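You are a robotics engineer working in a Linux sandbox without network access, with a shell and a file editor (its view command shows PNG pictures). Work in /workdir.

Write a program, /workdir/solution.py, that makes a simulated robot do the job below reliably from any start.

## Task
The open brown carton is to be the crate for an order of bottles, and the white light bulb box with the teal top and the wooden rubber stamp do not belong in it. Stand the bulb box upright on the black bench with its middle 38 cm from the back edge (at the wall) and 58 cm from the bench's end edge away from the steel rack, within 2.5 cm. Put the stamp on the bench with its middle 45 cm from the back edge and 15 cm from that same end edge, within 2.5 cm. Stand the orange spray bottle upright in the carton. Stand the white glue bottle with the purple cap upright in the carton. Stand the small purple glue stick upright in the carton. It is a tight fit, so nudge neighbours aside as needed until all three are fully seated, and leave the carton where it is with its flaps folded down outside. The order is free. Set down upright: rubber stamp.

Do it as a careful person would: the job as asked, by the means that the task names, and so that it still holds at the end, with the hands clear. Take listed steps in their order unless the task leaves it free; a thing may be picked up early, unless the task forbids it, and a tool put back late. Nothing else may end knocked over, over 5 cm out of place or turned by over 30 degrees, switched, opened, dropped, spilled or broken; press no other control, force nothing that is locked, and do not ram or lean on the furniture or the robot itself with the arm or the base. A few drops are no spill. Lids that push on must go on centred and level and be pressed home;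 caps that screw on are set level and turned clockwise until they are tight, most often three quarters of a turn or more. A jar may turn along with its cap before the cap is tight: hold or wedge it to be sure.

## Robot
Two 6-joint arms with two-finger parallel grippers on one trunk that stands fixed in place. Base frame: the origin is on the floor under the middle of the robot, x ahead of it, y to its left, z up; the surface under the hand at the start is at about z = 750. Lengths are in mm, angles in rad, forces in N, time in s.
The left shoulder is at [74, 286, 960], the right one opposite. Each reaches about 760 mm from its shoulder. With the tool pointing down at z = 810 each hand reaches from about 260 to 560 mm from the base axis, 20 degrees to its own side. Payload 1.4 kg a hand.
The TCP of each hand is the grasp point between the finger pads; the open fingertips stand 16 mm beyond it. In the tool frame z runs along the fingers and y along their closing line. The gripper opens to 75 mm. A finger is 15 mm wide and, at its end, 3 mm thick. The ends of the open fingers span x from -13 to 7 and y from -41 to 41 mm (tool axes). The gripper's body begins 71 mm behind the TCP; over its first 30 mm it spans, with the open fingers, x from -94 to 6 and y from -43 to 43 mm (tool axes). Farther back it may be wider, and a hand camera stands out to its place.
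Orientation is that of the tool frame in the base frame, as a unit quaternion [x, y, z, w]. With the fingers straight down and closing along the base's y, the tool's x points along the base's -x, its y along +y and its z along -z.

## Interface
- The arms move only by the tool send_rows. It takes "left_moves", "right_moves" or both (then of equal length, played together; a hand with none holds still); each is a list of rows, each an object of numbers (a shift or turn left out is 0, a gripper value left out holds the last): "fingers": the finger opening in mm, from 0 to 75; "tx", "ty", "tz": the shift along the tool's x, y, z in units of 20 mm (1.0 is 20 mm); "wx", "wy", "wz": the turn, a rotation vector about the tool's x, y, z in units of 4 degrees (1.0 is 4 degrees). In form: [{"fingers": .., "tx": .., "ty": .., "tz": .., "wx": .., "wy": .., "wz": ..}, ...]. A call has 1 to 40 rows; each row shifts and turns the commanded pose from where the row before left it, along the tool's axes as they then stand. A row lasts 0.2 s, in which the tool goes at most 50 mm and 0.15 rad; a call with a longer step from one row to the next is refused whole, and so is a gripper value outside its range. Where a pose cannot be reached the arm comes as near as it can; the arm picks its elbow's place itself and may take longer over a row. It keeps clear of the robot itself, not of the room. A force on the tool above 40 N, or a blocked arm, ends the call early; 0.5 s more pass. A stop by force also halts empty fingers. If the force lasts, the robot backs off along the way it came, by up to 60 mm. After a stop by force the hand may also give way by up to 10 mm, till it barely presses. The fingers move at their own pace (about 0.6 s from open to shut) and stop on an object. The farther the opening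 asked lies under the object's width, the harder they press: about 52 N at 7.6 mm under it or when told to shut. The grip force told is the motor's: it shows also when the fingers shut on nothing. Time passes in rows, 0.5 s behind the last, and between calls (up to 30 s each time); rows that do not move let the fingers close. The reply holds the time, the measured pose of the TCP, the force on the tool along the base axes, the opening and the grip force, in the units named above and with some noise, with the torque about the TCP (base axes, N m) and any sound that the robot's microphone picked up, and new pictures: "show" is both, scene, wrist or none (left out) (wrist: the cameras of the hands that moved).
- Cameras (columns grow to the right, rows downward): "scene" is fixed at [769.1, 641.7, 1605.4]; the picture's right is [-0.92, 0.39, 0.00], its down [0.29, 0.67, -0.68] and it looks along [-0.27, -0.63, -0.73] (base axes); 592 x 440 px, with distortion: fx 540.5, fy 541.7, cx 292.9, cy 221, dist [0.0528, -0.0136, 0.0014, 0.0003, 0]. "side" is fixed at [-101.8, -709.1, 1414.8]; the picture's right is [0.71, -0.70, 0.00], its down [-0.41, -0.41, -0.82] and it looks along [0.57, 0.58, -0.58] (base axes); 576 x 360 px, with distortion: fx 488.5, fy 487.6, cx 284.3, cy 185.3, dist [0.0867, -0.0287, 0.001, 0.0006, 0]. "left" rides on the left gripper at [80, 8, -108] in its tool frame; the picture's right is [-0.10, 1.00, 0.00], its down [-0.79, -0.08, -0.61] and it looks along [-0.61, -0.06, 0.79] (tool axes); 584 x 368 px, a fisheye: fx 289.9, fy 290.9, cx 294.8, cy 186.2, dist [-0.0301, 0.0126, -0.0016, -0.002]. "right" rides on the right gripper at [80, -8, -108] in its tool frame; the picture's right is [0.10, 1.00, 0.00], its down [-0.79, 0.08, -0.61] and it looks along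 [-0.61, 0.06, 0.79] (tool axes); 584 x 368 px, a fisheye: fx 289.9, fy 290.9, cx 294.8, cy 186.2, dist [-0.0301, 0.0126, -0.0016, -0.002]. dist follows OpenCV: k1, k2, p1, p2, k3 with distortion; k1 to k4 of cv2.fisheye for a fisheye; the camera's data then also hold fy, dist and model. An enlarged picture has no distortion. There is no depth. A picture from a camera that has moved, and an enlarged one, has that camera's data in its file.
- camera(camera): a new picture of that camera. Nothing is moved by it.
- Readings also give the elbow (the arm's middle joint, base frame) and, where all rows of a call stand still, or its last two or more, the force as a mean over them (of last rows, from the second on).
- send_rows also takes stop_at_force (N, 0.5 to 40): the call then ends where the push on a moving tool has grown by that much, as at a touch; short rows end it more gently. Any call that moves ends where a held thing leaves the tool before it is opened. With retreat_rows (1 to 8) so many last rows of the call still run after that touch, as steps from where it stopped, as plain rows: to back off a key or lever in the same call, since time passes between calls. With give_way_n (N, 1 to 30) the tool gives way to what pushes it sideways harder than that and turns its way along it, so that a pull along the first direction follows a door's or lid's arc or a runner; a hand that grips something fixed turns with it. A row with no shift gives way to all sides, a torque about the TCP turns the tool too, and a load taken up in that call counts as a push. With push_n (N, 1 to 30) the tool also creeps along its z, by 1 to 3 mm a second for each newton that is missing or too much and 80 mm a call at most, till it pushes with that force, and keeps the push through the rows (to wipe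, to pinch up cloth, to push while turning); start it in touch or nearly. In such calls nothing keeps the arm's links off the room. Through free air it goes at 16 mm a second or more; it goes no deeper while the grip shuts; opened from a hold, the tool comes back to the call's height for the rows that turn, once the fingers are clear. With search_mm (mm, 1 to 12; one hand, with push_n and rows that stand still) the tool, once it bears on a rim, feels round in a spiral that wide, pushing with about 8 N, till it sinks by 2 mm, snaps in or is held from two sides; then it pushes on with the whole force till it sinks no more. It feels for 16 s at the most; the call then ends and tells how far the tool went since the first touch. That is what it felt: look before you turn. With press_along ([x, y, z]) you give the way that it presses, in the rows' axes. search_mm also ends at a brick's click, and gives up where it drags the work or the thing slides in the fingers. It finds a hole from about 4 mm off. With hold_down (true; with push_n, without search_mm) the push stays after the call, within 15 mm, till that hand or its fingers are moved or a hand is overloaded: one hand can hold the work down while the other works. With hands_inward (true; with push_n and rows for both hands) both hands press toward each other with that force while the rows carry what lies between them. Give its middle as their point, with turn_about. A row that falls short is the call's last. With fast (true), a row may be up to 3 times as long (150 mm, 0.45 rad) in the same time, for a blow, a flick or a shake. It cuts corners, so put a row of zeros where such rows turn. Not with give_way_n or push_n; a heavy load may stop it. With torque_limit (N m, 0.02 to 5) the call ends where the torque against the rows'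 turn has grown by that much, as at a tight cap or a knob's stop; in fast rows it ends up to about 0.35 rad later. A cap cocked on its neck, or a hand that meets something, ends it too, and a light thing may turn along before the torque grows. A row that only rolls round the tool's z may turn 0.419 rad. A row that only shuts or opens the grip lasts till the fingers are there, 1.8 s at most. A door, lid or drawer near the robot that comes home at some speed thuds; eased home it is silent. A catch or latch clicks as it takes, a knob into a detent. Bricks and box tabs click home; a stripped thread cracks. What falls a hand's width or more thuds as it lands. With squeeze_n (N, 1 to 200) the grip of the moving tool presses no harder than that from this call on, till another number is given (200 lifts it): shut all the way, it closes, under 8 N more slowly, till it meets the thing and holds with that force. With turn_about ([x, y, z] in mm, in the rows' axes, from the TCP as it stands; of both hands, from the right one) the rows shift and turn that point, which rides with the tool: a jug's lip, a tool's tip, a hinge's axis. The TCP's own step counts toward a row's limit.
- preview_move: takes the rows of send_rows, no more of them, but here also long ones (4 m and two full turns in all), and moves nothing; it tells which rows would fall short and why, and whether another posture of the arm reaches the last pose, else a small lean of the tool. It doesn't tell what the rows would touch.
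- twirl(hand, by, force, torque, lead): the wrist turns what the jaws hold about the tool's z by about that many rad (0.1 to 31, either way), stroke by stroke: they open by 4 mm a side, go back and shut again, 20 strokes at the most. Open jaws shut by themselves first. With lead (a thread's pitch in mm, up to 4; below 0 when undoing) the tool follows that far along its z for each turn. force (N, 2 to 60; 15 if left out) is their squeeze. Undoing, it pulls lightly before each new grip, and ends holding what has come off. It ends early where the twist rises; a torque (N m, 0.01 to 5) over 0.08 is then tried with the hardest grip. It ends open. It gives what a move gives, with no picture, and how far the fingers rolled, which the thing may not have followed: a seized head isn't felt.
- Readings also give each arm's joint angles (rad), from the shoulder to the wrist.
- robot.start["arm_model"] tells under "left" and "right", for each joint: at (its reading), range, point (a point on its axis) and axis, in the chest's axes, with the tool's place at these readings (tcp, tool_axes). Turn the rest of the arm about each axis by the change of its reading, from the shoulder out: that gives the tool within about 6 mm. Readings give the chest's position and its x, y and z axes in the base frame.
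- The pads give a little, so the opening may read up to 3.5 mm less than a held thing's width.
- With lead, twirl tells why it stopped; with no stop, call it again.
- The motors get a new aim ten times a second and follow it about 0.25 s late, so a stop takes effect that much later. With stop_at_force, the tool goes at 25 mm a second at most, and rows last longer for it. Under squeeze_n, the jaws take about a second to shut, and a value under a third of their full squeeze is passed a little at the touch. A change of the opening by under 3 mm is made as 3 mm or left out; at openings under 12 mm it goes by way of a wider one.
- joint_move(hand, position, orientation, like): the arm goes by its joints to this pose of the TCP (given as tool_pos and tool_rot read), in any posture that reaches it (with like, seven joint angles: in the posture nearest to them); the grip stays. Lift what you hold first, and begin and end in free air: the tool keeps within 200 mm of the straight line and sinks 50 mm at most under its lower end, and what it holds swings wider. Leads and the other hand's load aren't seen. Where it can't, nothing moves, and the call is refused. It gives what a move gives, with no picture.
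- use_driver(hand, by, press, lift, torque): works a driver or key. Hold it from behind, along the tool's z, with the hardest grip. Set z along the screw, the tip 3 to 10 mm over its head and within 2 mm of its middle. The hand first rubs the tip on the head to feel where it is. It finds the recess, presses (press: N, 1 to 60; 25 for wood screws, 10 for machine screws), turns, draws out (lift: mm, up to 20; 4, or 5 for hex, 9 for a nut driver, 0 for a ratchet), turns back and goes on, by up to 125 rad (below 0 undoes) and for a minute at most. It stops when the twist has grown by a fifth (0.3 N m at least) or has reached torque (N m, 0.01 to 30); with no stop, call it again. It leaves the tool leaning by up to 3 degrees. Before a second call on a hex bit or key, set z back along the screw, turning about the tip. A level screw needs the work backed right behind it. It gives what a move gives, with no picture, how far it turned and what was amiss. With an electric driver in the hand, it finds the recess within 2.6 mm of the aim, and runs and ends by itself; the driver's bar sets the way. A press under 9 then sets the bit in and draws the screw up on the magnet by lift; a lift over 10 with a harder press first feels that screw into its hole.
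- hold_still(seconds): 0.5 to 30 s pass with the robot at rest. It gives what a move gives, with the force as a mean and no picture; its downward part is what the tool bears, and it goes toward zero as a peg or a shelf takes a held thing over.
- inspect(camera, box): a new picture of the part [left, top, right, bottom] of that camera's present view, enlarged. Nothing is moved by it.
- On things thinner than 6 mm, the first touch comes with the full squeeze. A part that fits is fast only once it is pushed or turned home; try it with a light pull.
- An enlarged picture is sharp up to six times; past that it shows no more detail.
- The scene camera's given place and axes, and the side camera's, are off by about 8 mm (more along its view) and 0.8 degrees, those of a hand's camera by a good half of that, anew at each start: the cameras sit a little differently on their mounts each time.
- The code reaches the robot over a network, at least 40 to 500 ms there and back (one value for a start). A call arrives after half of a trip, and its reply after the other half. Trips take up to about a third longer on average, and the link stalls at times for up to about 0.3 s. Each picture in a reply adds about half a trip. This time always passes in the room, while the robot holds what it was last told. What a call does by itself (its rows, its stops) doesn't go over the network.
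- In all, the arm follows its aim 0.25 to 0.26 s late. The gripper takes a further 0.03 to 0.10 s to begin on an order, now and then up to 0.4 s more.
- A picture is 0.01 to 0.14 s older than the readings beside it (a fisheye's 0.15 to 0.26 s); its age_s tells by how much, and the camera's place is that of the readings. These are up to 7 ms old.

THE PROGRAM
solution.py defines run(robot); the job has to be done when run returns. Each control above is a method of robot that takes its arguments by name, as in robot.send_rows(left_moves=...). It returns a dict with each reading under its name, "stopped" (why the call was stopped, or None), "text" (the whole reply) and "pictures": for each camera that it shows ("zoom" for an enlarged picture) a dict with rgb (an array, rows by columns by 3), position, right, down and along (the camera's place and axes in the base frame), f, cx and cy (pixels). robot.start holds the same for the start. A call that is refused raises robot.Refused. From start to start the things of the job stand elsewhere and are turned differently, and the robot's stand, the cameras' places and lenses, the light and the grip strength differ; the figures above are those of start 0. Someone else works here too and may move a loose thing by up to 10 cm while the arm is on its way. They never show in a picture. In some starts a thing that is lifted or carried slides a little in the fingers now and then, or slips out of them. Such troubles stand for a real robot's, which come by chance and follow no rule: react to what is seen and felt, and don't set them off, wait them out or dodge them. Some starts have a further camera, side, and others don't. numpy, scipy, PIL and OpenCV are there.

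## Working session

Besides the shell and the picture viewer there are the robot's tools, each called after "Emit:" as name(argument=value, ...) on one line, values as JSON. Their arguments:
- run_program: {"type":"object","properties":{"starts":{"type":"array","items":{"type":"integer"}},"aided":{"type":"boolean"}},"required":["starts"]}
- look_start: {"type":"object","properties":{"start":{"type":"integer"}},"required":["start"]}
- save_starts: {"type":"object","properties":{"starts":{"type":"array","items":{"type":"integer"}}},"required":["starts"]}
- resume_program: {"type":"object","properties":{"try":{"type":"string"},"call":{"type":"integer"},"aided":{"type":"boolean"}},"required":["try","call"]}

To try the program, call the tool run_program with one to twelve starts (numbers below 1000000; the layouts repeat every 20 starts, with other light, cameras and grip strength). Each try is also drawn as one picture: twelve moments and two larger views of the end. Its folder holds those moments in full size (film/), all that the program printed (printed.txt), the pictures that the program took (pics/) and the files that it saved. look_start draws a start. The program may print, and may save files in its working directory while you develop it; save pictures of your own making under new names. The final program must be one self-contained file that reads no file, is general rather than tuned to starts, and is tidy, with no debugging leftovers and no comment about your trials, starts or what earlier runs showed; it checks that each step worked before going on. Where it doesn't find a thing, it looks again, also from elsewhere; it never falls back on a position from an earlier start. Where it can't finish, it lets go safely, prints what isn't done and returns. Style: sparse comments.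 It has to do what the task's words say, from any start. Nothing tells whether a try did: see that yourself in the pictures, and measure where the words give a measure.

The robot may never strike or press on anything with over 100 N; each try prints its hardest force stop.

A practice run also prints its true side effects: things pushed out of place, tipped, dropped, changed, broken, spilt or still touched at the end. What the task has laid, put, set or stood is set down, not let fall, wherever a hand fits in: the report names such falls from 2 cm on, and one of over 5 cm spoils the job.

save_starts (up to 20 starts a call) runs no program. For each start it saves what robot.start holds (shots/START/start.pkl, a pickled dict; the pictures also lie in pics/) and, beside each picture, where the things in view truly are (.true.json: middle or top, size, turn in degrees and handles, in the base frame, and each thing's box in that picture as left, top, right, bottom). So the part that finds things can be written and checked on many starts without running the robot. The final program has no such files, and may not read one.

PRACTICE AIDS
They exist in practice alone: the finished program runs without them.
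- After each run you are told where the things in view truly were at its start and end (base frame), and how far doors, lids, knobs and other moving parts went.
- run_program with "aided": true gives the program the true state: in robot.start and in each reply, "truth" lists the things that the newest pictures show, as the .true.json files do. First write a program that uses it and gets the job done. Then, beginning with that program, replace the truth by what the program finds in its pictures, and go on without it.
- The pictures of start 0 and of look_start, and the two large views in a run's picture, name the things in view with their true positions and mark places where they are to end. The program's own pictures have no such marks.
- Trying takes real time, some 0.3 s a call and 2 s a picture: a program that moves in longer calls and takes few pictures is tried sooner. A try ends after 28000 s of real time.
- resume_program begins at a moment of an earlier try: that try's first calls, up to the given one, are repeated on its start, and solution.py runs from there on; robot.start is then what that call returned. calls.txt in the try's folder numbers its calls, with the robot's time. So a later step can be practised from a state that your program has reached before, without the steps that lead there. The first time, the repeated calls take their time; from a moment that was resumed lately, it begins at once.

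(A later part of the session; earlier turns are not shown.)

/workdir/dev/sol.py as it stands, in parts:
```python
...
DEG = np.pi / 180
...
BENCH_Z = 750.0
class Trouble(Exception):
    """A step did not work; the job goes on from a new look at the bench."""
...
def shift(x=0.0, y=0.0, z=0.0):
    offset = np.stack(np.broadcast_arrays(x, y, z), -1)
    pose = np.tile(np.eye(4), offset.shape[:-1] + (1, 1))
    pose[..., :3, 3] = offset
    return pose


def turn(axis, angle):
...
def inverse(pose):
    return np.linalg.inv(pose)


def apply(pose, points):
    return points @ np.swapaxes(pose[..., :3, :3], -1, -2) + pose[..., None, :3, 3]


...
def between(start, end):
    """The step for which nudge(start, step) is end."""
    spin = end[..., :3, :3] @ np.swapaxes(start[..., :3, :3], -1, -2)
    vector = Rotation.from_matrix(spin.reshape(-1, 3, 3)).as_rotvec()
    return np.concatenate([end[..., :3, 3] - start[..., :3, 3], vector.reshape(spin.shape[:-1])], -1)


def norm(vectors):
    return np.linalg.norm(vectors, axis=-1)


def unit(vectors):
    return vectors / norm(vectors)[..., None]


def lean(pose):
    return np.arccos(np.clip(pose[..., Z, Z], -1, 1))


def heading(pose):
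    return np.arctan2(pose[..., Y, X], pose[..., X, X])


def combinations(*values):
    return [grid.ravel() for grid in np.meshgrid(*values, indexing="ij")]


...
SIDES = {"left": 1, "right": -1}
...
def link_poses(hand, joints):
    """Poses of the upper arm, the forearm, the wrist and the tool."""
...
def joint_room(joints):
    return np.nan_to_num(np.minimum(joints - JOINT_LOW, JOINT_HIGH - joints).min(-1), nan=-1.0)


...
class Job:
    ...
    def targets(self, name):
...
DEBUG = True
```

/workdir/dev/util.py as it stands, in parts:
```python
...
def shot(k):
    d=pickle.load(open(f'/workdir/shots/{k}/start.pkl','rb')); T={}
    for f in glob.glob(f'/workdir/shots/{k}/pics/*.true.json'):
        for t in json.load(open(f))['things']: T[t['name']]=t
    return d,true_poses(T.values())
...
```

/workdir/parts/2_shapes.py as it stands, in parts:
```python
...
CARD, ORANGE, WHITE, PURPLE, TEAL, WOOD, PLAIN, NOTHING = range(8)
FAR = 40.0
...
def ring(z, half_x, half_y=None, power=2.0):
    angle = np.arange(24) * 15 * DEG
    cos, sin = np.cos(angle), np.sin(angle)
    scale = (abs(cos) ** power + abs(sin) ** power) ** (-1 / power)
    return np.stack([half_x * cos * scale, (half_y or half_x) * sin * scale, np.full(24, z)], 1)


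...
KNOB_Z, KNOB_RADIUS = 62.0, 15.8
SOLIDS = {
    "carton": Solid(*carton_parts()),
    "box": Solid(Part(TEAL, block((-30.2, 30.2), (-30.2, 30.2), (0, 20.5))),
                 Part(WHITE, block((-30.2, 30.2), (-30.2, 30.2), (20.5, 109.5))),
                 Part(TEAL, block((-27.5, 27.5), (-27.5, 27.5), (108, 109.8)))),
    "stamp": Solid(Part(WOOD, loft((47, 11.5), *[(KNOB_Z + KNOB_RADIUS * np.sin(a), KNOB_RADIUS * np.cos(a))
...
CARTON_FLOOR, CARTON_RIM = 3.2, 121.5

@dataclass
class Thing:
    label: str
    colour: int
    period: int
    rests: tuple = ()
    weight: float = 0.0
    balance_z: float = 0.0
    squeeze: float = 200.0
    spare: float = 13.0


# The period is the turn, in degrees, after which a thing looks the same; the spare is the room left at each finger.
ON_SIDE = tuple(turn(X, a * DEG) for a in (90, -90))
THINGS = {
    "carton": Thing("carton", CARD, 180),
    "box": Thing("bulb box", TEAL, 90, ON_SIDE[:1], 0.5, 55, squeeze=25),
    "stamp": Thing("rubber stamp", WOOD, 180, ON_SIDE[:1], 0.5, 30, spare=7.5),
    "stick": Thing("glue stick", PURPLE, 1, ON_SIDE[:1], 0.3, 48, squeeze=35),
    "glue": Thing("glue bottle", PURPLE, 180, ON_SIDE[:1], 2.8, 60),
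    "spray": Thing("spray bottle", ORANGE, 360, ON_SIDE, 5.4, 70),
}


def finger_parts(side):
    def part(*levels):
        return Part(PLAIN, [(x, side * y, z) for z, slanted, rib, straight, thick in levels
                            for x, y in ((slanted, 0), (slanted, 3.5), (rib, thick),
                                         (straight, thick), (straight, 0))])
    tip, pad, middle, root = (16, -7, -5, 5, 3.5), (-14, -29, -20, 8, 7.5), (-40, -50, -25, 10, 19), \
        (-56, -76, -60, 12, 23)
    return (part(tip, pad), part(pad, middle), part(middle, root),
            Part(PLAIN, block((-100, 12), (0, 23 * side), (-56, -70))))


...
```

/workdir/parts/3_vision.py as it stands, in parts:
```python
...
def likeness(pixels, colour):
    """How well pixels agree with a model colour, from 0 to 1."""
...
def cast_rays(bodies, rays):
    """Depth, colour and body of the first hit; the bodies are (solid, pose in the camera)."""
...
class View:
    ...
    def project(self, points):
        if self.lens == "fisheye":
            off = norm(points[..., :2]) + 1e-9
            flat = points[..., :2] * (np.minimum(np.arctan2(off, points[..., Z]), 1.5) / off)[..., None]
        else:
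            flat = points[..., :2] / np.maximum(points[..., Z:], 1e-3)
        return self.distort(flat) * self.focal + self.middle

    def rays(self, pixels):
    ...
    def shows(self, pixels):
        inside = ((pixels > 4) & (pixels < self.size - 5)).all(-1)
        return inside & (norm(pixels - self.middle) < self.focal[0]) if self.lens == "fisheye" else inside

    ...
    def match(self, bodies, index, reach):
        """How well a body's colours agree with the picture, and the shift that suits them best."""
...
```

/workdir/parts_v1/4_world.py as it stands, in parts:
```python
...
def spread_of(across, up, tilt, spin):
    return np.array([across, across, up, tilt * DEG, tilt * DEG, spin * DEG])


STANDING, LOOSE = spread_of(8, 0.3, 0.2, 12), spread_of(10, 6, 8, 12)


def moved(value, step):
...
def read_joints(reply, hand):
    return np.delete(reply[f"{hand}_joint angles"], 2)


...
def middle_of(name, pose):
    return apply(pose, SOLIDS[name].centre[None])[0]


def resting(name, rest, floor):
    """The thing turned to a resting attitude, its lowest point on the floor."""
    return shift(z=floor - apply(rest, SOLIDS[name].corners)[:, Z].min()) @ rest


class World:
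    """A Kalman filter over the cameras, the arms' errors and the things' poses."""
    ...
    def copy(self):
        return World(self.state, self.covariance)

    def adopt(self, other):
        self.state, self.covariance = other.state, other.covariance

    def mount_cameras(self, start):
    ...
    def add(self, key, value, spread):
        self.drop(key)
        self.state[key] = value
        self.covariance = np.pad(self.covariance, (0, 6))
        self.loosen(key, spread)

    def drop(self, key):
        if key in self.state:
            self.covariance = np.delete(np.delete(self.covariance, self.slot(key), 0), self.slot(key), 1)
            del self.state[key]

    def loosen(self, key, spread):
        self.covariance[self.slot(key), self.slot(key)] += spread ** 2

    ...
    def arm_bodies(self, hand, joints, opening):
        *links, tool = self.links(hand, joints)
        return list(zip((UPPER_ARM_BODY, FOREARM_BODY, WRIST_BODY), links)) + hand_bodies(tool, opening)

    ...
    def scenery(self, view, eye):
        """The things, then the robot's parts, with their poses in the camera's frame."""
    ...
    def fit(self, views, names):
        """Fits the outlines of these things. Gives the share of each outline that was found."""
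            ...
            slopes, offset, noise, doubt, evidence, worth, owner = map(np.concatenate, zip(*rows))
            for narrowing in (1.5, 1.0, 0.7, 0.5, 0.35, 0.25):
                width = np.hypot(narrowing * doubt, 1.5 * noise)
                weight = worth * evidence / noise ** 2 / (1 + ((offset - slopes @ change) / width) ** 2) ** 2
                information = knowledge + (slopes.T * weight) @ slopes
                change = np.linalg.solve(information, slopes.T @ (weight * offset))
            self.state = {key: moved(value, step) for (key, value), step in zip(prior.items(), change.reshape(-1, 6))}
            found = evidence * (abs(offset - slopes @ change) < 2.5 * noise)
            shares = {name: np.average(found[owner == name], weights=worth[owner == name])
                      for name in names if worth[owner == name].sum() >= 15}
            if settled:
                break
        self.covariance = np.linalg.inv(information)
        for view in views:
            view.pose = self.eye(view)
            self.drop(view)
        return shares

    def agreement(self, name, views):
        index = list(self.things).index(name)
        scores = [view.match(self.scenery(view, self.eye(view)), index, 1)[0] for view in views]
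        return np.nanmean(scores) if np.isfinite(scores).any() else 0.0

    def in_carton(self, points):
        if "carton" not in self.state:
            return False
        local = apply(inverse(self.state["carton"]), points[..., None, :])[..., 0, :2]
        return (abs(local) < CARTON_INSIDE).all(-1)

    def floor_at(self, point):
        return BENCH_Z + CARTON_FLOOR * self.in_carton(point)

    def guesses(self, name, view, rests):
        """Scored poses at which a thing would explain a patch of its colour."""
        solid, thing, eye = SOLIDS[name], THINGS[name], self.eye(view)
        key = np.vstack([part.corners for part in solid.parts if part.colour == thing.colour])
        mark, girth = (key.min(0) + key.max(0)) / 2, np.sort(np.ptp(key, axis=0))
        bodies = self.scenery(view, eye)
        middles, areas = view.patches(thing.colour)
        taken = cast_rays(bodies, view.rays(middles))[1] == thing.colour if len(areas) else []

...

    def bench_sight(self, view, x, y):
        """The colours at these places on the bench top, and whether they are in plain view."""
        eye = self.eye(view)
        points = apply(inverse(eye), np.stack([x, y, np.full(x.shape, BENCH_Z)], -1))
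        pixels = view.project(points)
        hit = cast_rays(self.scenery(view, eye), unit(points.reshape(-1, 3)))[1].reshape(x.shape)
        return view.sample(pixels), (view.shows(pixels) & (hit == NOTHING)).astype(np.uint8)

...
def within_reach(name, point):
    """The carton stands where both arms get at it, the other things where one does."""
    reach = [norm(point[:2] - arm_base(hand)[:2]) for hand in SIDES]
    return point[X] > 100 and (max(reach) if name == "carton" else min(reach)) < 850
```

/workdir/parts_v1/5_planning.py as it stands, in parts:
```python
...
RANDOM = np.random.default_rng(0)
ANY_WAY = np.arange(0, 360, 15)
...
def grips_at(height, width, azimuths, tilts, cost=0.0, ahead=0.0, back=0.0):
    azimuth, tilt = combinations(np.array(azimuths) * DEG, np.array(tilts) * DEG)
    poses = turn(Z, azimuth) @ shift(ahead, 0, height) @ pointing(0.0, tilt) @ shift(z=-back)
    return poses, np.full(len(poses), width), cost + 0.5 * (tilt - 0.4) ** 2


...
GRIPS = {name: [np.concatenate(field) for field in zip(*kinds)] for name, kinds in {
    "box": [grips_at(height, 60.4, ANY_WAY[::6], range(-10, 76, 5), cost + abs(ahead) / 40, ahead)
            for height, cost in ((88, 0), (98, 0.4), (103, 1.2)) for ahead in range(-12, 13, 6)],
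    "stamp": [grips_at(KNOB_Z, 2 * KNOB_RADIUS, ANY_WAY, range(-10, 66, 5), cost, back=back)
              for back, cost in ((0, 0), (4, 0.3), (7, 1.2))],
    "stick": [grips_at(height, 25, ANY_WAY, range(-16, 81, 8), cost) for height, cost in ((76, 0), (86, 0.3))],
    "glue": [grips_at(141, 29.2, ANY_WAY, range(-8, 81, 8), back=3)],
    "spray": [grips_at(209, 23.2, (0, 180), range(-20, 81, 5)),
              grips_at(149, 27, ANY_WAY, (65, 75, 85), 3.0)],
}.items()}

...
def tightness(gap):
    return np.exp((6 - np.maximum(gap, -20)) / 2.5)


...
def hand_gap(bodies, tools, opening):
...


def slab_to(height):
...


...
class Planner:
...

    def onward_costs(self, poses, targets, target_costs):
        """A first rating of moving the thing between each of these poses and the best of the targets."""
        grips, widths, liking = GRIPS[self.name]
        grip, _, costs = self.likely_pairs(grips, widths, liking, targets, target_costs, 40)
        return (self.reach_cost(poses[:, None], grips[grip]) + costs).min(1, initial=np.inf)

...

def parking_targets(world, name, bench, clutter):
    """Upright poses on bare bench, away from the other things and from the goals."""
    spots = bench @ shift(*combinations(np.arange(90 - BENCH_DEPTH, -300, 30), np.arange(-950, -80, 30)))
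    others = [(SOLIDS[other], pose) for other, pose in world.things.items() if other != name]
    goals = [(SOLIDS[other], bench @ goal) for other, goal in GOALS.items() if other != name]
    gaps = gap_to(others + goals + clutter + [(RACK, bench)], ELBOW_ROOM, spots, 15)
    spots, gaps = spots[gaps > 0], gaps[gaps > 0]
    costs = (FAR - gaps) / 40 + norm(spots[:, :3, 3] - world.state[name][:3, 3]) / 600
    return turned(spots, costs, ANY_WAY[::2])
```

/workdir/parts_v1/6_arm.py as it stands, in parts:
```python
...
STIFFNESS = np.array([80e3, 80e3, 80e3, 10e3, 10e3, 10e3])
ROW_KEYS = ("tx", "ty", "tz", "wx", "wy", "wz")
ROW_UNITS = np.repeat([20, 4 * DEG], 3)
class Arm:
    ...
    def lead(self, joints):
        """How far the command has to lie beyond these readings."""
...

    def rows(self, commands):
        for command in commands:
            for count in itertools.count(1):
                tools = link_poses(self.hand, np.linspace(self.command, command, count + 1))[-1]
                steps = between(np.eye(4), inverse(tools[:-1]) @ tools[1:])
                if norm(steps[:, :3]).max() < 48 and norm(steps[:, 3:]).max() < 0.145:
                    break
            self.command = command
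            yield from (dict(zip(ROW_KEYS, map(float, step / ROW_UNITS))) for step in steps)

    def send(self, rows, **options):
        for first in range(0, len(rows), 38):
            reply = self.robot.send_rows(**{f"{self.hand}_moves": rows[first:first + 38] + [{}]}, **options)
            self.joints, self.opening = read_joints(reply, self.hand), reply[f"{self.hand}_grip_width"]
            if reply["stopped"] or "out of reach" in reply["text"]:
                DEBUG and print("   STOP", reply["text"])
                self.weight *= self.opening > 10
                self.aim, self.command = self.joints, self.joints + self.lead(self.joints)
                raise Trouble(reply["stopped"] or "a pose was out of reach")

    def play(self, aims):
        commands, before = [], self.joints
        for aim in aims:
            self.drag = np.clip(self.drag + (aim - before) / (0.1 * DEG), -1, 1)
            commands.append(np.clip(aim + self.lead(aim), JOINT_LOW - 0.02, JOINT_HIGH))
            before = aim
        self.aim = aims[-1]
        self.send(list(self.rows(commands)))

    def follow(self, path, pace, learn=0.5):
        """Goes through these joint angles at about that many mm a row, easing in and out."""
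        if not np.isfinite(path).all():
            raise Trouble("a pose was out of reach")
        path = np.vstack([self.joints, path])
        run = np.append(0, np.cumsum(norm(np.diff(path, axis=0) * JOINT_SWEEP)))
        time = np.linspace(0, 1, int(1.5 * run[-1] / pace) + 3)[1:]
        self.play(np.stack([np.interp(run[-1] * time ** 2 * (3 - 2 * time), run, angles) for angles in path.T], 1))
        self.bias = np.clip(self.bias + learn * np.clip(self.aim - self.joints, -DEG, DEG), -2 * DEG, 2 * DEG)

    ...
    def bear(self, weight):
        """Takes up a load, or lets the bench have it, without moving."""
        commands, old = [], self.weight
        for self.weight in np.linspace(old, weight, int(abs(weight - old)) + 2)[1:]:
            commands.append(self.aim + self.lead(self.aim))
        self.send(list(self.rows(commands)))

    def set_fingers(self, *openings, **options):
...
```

```bash
cd /workdir && python - <<'EOF'
def sub(path, *pairs):
    s=open(path).read()
    for a,b in pairs:
        assert s.count(a)==1,(path,a,s.count(a))
        s=s.replace(a,b)
    open(path,'w').write(s)

p='parts/2_shapes.py'; s=open(p).read()
a=s.index('@dataclass\nclass Thing'); b=s.index('def finger_parts')
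s=s[:a]+'''@dataclass
class Thing:
    label: str
    colour: int
    period: int  # degrees of turn after which it looks the same
    sides: int = 180  # degrees from one side that it can lie on to the next
    weight: float = 0.0
    balance_z: float = 0.0
    squeeze: float = 200.0
    spare: float = 13.0  # room left at each finger


THINGS = {
    "carton": Thing("carton", CARD, 180),
    "box": Thing("bulb box", TEAL, 90, 90, 0.5, 55, squeeze=25),
    "stamp": Thing("rubber stamp", WOOD, 180, 180, 0.5, 30, spare=7.5),
    "stick": Thing("glue stick", PURPLE, 1, 15, 0.3, 48, squeeze=35),
    "glue": Thing("glue bottle", PURPLE, 180, 180, 2.8, 60),
    "spray": Thing("spray bottle", ORANGE, 360, 180, 5.4, 70),
}


'''+s[b:]
open(p,'w').write(s)

sub('parts/4_world.py',
('''STANDING, LOOSE = spread_of(8, 0.3, 0.2, 12), spread_of(10, 6, 8, 12)
''','''STANDING, LOOSE = spread_of(8, 0.3, 0.2, 12), spread_of(10, 6, 8, 12)
HELD, DRIFT = spread_of(2, 2, 1.5, 2), spread_of(0.4, 0, 0, 0.2)
'''),
('''def resting(name, rest, floor):
    """The thing turned to a resting attitude, its lowest point on the floor."""
    return shift(z=floor - apply(rest, SOLIDS[name].corners)[:, Z].min()) @ rest
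''','''def bottom_of(name, pose):
    return apply(pose, SOLIDS[name].corners)[:, Z].min()


def lying(name, degrees=360):
    """The thing on one side after another, centred over the origin."""
    poses = turn(X, 90 * DEG) @ turn(Z, np.arange(0, degrees, THINGS[name].sides) * DEG)
    return [shift(*-middle_of(name, pose)[:2], -bottom_of(name, pose)) @ pose for pose in poses]
'''),
('''            shares = {name: np.average(found[owner == name], weights=worth[owner == name])
''','''            shares = {name: (found @ (worth * (owner == name)) + 3) / (worth[owner == name].sum() + 6)
'''))

p='parts/4_world.py'; s=open(p).read()
a=s.index('    def guesses('); b=s.index('    def bench_sight(')
s=s[:a]+'''    def height(self, name):
        pose = self.state[name]
        return bottom_of(name, pose) - self.floor_at(middle_of(name, pose))

    def stands(self, name):
        return lean(self.state[name]) < 6 * DEG and abs(self.height(name)) < 8

    def lies(self, name):
        return abs(lean(self.state[name]) - 90 * DEG) < 10 * DEG and abs(self.height(name)) < 8

    def guesses(self, name, view, rests):
        """Scored poses at which a thing would explain a patch of its colour."""
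        solid, thing, eye = SOLIDS[name], THINGS[name], self.eye(view)
        keys = [part.corners for part in solid.parts if part.colour == thing.colour]
        keys = keys if name == "box" else [np.vstack(keys)]
        bodies = self.scenery(view, eye)
        carton = bodies[:int(name != "carton")]
        middles, areas = view.patches(thing.colour)
        taken = cast_rays(bodies, view.rays(middles))[1] == thing.colour if len(areas) else []
        patches = [(middle, area) for middle, area, known in zip(middles, areas, taken) if area > 12 and not known]

        def reached(pixel, height):
            ray = eye[:3, :3] @ view.rays(pixel[None])[0]
            return eye[:3, 3] + ray * (height - eye[Z, 3]) / min(ray[Z], -1e-3)

        for (middle, area), rest, key in itertools.product(patches, rests, keys):
            mark, girth = (key.min(0) + key.max(0))[None] / 2, np.sort(np.ptp(key, axis=0))
            height = BENCH_Z + apply(rest, mark)[0, Z]
            point = reached(middle, height)
            scale = view.focal[0] / norm(point - eye[:3, 3])
            if name == "stamp" and self.in_carton(point):
                continue
            if not (within_reach(name, point) and 0.06 < area / (girth[1] * girth[2] * scale ** 2) < 6):
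                continue
            for yaw in np.arange(0, thing.period if lean(rest) < 0.1 else 360, 22.5) * DEG:
                turned = turn(Z, yaw) @ rest
                placed = shift(*(point - apply(turned, mark)[0])) @ turned
                score, slide = view.match(carton + [(solid, inverse(eye) @ placed)], len(carton),
                                          0.3 * girth[2] * scale + 2)
                if score > 0.2:
                    spot = reached(middle + slide, height)
                    yield score, shift(*(spot - point) + [0, 0, self.floor_at(spot) - BENCH_Z]) @ placed

    def knob_guesses(self, views):
        """Scored poses in the carton at which a light ball stands out against the dark."""
        places = combinations(np.arange(-69, 70, 3), np.arange(-33, 34, 3))
        poses = self.state["carton"] @ shift(*places, CARTON_FLOOR)
        circle, total, count = ring(0, 1)[:, :2], 0, 12
        for view in views:
            eye = self.eye(view)
            centres = apply(inverse(eye), poses[:, :3, 3] + [0, 0, KNOB_Z])
            radii = (KNOB_RADIUS * view.focal[0] / norm(centres))[:, None, None]
            rings = np.stack([view.project(centres)[:, None] + k * radii * circle for k in (0.7, 1.25)])
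            depth = cast_rays(self.scenery(view, eye), view.rays(rings.reshape(-1, 2)))[0]
            seen = (view.shows(rings) & (depth.reshape(rings.shape[:3]) > norm(centres)[:, None])).all(0)
            inner, outer = map(view.sample, rings)
            rise = np.clip(np.log((inner.mean(-1) + 6) / (outer.mean(-1) + 6)) / 0.4, -0.5, 1)
            total, count = total + (seen * rise * likeness(inner, WOOD)).sum(1), count + seen.sum(1)
        return [(score, pose @ turn(Z, yaw * DEG)) for score, pose in zip(total / count, poses)
                for yaw in range(0, 180, 45) if score > 0.25]

    def attempt(self, name, pose, spread, views):
        """Fits one thing from a guess. Gives the share of its outline that was found, and the outcome."""
        trial = self.copy()
        trial.add(name, pose, spread)
        return trial.fit(views, [name]).get(name, 0), trial

    def confirm(self, name, pose, spread, views, bonus=1.0):
        """Like attempt, with a score that is zero if the thing isn't there."""
        share, trial = self.attempt(name, pose, spread, views)
        score = share * trial.agreement(name, views) * (1 if trial.stands(name) or trial.lies(name) else 0.65)
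        DEBUG and print("   guess", name, pose[:3, 3].round(), round(heading(pose) / DEG), round(lean(pose) / DEG), "share", round(share, 2), "score", round(score, 2))
        return bonus * score * (share > 0.55 and score > 0.17), trial

    def find(self, name, views):
        """Looks for a thing where it was, and all over these pictures; it may have fallen since."""
        blank, outcomes, tried, rests = self.copy(), [], [], [np.eye(4)]
        blank.drop(name)
        if name in self.state:
            outcomes = [blank.confirm(name, self.state[name], spread, views, 1.1) for spread in (STANDING, LOOSE)]
            rests += lying(name, THINGS[name].period) if name != "carton" else []
        guesses = [guess for view in views for guess in blank.guesses(name, view, rests)]
        if name == "stamp":
            guesses += blank.knob_guesses(views)
        for _, pose in sorted(guesses, key=lambda guess: -guess[0]):
            steps = [between(pose, other) for other in tried]
            if len(tried) < 8 and not any(norm(step[:3]) < 20 and norm(step[3:]) < 0.6 for step in steps):
                tried.append(pose)
                outcomes.append(blank.confirm(name, pose, STANDING if lean(pose) < 0.1 else LOOSE, views))
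        score, best = max(outcomes, key=lambda outcome: outcome[0], default=(0, None))
        if score:
            self.adopt(best)
        return score > 0

    def observe(self, views, names):
        """Takes in new pictures. Gives the things that they confirm, and those that they contradict."""
        for name in names:
            self.loosen(name, DRIFT)
        trial = self.copy()
        shares = trial.fit(views, names)
        lost = [name for name, share in shares.items() if share < 0.5]
        DEBUG and print("   look", [view.camera for view in views], {name: round(float(share), 2) for name, share in shares.items()})
        if lost:
            trial = self.copy()
            trial.fit(views, [name for name in names if name not in lost])
        self.adopt(trial)
        return set(shares) - set(lost), lost

    def follow(self, name, slips, views):
        """Fits a held thing where it is expected, or else where it may have slipped to."""
        expected = self.state[name]
        share, trial = self.attempt(name, expected, HELD, views)
        DEBUG and print("   held", round(share, 2))
        if 0 < share < 0.82:
            others = [self.attempt(name, expected, LOOSE, views)]
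            if others[0][0] < 0.75:
                ratings = [World({**self.state, name: slip}).agreement(name, views) for slip in slips]
                others += [self.attempt(name, slip, LOOSE, views) for slip in slips[np.argsort(ratings)[-3:]]]
            best = max(others, key=lambda other: other[0])
            DEBUG and print("   held or", [round(other[0], 2) for other in others])
            if best[0] > max(share + 0.08, 0.62):
                share, trial = best
        self.add(name, trial.state[name] if share > 0.5 else expected, HELD)

    def rest(self, name):
        """A thing that was let go of nearly upright comes to stand exactly so."""
        pose, spread = self.state[name], LOOSE / 3
        if lean(pose) < 10 * DEG:
            x, y, _ = middle_of(name, pose)
            upright = shift(0, 0, self.floor_at(pose[:3, 3])) @ turn(Z, heading(pose))
            pose, spread = shift(*([x, y] - middle_of(name, upright)[:2])) @ upright, spread_of(2.5, 0.3, 0.2, 3)
        self.add(name, pose, spread)

'''+s[b:]
open(p,'w').write(s)

sub('parts/5_planning.py',
('''    "box": [grips_at(height, 60.4, ANY_WAY[::6], range(-10, 76, 5), cost + abs(ahead) / 40, ahead)
''','''    "box": [grips_at(height, 60.4, ANY_WAY[::6], range(-70, 91, 5), cost + abs(ahead) / 40, ahead)
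'''),
('''    "stamp": [grips_at(KNOB_Z, 2 * KNOB_RADIUS, ANY_WAY, range(-10, 66, 5), cost, back=back)
              for back, cost in ((0, 0), (4, 0.3), (7, 1.2))],
    "stick": [grips_at(height, 25, ANY_WAY, range(-16, 81, 8), cost) for height, cost in ((76, 0), (86, 0.3))],
    "glue": [grips_at(141, 29.2, ANY_WAY, range(-8, 81, 8), back=3)],
    "spray": [grips_at(209, 23.2, (0, 180), range(-20, 81, 5)),
              grips_at(149, 27, ANY_WAY, (65, 75, 85), 3.0)],
''','''    "stamp": [grips_at(KNOB_Z, 2 * KNOB_RADIUS, ANY_WAY, [*range(-10, 66, 5), -50, -60, 75, 90], cost, back=back)
              for back, cost in ((0, 0), (4, 0.3), (8, 1.4))],
    "stick": [grips_at(height, 25, ANY_WAY, range(-72, 89, 8), cost, back=back)
              for height, back, cost in ((76, 0, 0), (86, 0, 0.3), (84, 10, 1.5))],
    "glue": [grips_at(141, 29.2, ANY_WAY, range(-80, 89, 8), back=3),
             grips_at(75, 66.4, (90, 270), range(-80, 91, 10), 1.0, back=4)],
    "spray": [grips_at(209, 23.2, (0, 180), range(-20, 81, 5)),
              grips_at(147, 27, ANY_WAY, (-85, -75, -65, 65, 75, 85), 3.0)],
'''),
('''    def onward_costs(self, poses, targets, target_costs):
        """A first rating of moving the thing between each of these poses and the best of the targets."""
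        grips, widths, liking = GRIPS[self.name]
        grip, _, costs''','''    def onward_costs(self, poses, targets, target_costs):
        """A first rating of moving the thing between each of these poses and the best of the targets."""
        grips, widths, liking = GRIPS[self.name]
        liking = liking + tightness(hand_gap([slab_to(BENCH_Z + 3)], poses[:1] @ grips, widths))
        grip, _, costs'''),
('''def parking_targets(world, name, bench, clutter):
    """Upright poses on bare bench, away from the other things and from the goals."""
''','''def parking_targets(world, name, bench, clutter, upright=True):
    """Poses on bare bench, away from the other things and from the goals."""
'''),
('''    spots, gaps = spots[gaps > 0], gaps[gaps > 0]
    costs = (FAR - gaps) / 40 + norm(spots[:, :3, 3] - world.state[name][:3, 3]) / 600
    return turned(spots, costs, ANY_WAY[::2])
''','''    free, pose = gaps > (0 if upright else 35), world.state[name]
    costs = (FAR - gaps[free]) / 40 + norm(spots[free, :3, 3] - pose[:3, 3]) / 600
    poses, costs = turned(spots[free], costs, ANY_WAY[::2])
    return poses if upright else poses @ max(lying(name), key=lambda side: side[Z, :3] @ pose[Z, :3]), costs
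'''))

sub('parts/6_arm.py',
('''    def rows(self, commands):
        for command in commands:
            for count in itertools.count(1):
                tools = link_poses(self.hand, np.linspace(self.command, command, count + 1))[-1]
                steps = between(np.eye(4), inverse(tools[:-1]) @ tools[1:])
                if norm(steps[:, :3]).max() < 48 and norm(steps[:, 3:]).max() < 0.145:
                    break
            self.command = command
            yield from (dict(zip(ROW_KEYS, map(float, step / ROW_UNITS))) for step in steps)

    def send(self, rows, **options):
        for first in range(0, len(rows), 38):
            reply = self.robot.send_rows(**{f"{self.hand}_moves": rows[first:first + 38] + [{}]}, **options)
            self.joints, self.opening = read_joints(reply, self.hand), reply[f"{self.hand}_grip_width"]
            if reply["stopped"] or "out of reach" in reply["text"]:
                DEBUG and print("   STOP", reply["text"])
                self.weight *= self.opening > 10
                self.aim, self.command = self.joints, self.joints + self.lead(self.joints)
                raise Trouble(reply["stopped"] or "a pose was out of reach")
''','''    def steps(self, commands):
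        tools = link_poses(self.hand, commands)[-1]
        return between(np.eye(4), inverse(tools[:-1]) @ tools[1:])

    def send(self, rows, **options):
        try:
            reply = self.robot.send_rows(**{f"{self.hand}_moves": rows + [{}]}, **options)
        except self.robot.Refused as refusal:
            raise Trouble(f"a move was refused ({refusal})") from None
        self.joints, self.opening = read_joints(reply, self.hand), reply[f"{self.hand}_grip_width"]
        if reply["stopped"] or "out of reach" in reply["text"]:
            DEBUG and print("   STOP", reply["stopped"], reply["text"].splitlines()[-1], self.opening)
            self.weight *= self.opening > EMPTY
            self.drag = np.zeros(6)
            self.aim, self.command = self.joints, self.joints + self.lead(self.joints)
            raise Trouble(reply["stopped"] or "a pose was out of reach")

    def go_through(self, commands):
        path = [self.command]
        for command in commands:
            for count in itertools.count(2):
                piece = np.linspace(path[-1], command, count)
                steps = self.steps(piece)
                if norm(steps[:, :3]).max() < 48 and norm(steps[:, 3:]).max() < 0.145:
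                    break
            path.extend(piece[1:])
        for first in range(0, len(path) - 1, 38):
            piece = np.array(path[first:first + 39])
            self.send([dict(zip(ROW_KEYS, step)) for step in (self.steps(piece) / ROW_UNITS).tolist()])
            self.command = piece[-1]
'''),
('''        self.aim = aims[-1]
        self.send(list(self.rows(commands)))
''','''        self.go_through(commands)
        self.aim = aims[-1]
'''),
('''            commands.append(self.aim + self.lead(self.aim))
        self.send(list(self.rows(commands)))
''','''            commands.append(self.aim + self.lead(self.aim))
        self.go_through(commands)
'''),
('''ROW_KEYS =''','''EMPTY = 3.0
ROW_KEYS ='''),
('''        if not np.isfinite(path).all():
''','''        if joint_room(path).min() < -0.03:
'''))
EOF
./build.sh lib; cd dev; cat > t_post.py <<'EOF'
from util import *
best=[]
d,T=shot(0); w=World(); w.mount_cameras(d)
W=[]
for k in range(20):
    d,T=shot(k); ww=World(); ww.mount_cameras(d); W.append((ww,T,d))
for swing in (-0.7,-0.9,-1.1,-1.3):
  for sh in (-0.35,-0.15,0.05):
    R=RANDOM.uniform([swing,sh,1.3,1.0,0.5,-1.9],[swing,sh,2.3,1.4,2.0,0],(6000,6))
    tool=link_poses('left',R)[-1]; cam=tool@w.state['left']
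    loc=apply(inverse(cam),np.array([[440,60,800.]]))[:,0]; u=loc[:,:2]/loc[:,2:]
    c=norm(u-[0,-.33])+np.maximum(0,1080-tool[:,2,3])/150; c[loc[:,2]<0]=9
    j=R[c.argmin()]; occ=[]
    for ww,T,d in W:
        pts=np.array([T['carton'][:3,3]+[x,y,z] for x in (-150,0,150) for y in (-350,-170,0,170,300) for z in (0,150)])
        for cam_ in ('scene','side'):
            if cam_ not in ww.state: continue
            eye=ww.state[cam_]; B=[(s,inverse(eye)@p) for h in SIDES for s,p in ww.arm_bodies(h,j,75)]
            q=apply(inverse(eye),pts); occ.append((cast_rays(B,unit(q))[0]<norm(q)).mean())
    print(j,'cost',c.min().round(2),'tcp',tool[c.argmin(),:3,3].round(),'occl mean',np.mean(occ).round(3),'max',np.max(occ).round(2),'n>0.1',(np.array(occ)>.1).sum())
print([tuple(ww.state[c][:3,3].round(-1).astype(int).tolist()) for ww,_,_ in W for c in ('side',) if c in ww.state])
EOF
python t_post.py
```

```text
[-0.7  -0.35  1.75  1.4   0.92 -1.78] cost 0.31 tcp [ 292.  409. 1094.] occl mean 0.018 max 0.3 n>0.1 3
[-0.7  -0.15  1.7   1.39  0.66 -1.84] cost 0.36 tcp [ 340.  399. 1082.] occl mean 0.038 max 0.43 n>0.1 4
[-0.7   0.05  1.51  1.39  0.68 -1.84] cost 0.42 tcp [ 377.  433. 1081.] occl mean 0.058 max 0.43 n>0.1 5
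[-0.9  -0.35  1.77  1.34  0.86 -1.88] cost 0.46 tcp [ 281.  457. 1097.] occl mean 0.012 max 0.3 n>0.1 2
[-0.9  -0.15  1.72  1.37  0.67 -1.87] cost 0.47 tcp [ 316.  455. 1079.] occl mean 0.022 max 0.43 n>0.1 2
[-0.9   0.05  1.5   1.39  0.75 -1.7 ] cost 0.59 tcp [ 335.  499. 1074.] occl mean 0.032 max 0.47 n>0.1 3
[-1.1  -0.35  1.89  1.33  0.59 -1.89] cost 0.59 tcp [ 272.  461. 1085.] occl mean 0.017 max 0.53 n>0.1 1
[-1.1  -0.15  1.67  1.34  0.74 -1.85] cost 0.63 tcp [ 278.  519. 1088.] occl mean 0.017 max 0.53 n>0.1 1
[-1.1   0.05  1.47  1.4   0.63 -1.87] cost 0.7 tcp [ 308.  547. 1098.] occl mean 0.017 max 0.5 n>0.1 2
[-1.3  -0.35  1.83  1.36  0.85 -1.85] cost 0.71 tcp [ 201.  518. 1078.] occl mean 0.017 max 0.7 n>0.1 1
[-1.3  -0.15  1.57  1.38  0.93 -1.84] cost 0.8 tcp [ 203.  574. 1102.] occl mean 0.014 max 0.57 n>0.1 1
[-1.3   0.05  1.47  1.29  0.78 -1.89] cost 0.87 tcp [ 242.  623. 1090.] occl mean 0.016 max 0.63 n>0.1 1
[(-100, -710, 1410), (610, -720, 1610), (440, -540, 1710), (640, 1270, 2140), (490, -650, 1710), (490, -690, 1720), (420, -700, 1600), (840, 1220, 2260), (470, -1000, 1810), (460, -820, 1570), (720, 30, 1920), (720, 1220, 2220), (930, 1190, 2090), (610, 740, 1470), (730, -790, 2040), (910, 1410, 1790), (380, 1240, 2060), (720, 850, 2020), (150, 590, 2050), (490, -740, 1560)]
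```

```bash
cd /workdir/dev && sed -i 's/for swing in (-0.7,-0.9,-1.1,-1.3)/for swing in (-0.4,-0.6,-0.8)/; s/for sh in (-0.35,-0.15,0.05)/for sh in (-0.9,-0.7,-0.5)/; s/sh,2.3,1.4/sh,2.6,1.4/; s/^print(\[tuple.*//' t_post.py && python t_post.py
```

```text
[-0.4  -0.9   2.07  1.39  1.03 -1.71] cost 0.09 tcp [ 219.  314. 1079.] occl mean 0.01 max 0.4 n>0.1 1
[-0.4  -0.7   2.05  1.31  0.93 -1.77] cost 0.14 tcp [ 262.  315. 1072.] occl mean 0.01 max 0.33 n>0.1 1
[-0.4  -0.5   1.88  1.39  0.93 -1.71] cost 0.08 tcp [ 281.  324. 1081.] occl mean 0.014 max 0.3 n>0.1 1
[-0.6  -0.9   2.12  1.38  0.78 -1.71] cost 0.23 tcp [ 226.  308. 1076.] occl mean 0.008 max 0.33 n>0.1 1
[-0.6  -0.7   2.04  1.33  0.79 -1.72] cost 0.23 tcp [ 259.  332. 1083.] occl mean 0.011 max 0.4 n>0.1 1
[-0.6  -0.5   1.93  1.34  0.82 -1.88] cost 0.2 tcp [ 290.  357. 1081.] occl mean 0.013 max 0.3 n>0.1 1
[-0.8  -0.9   2.09  1.39  0.8  -1.73] cost 0.31 tcp [ 221.  344. 1086.] occl mean 0.009 max 0.37 n>0.1 1
[-0.8  -0.7   2.02  1.39  0.92 -1.87] cost 0.33 tcp [ 235.  383. 1075.] occl mean 0.011 max 0.43 n>0.1 1
[-0.8  -0.5   1.91  1.35  0.88 -1.88] cost 0.33 tcp [ 267.  409. 1081.] occl mean 0.012 max 0.37 n>0.1 1
```

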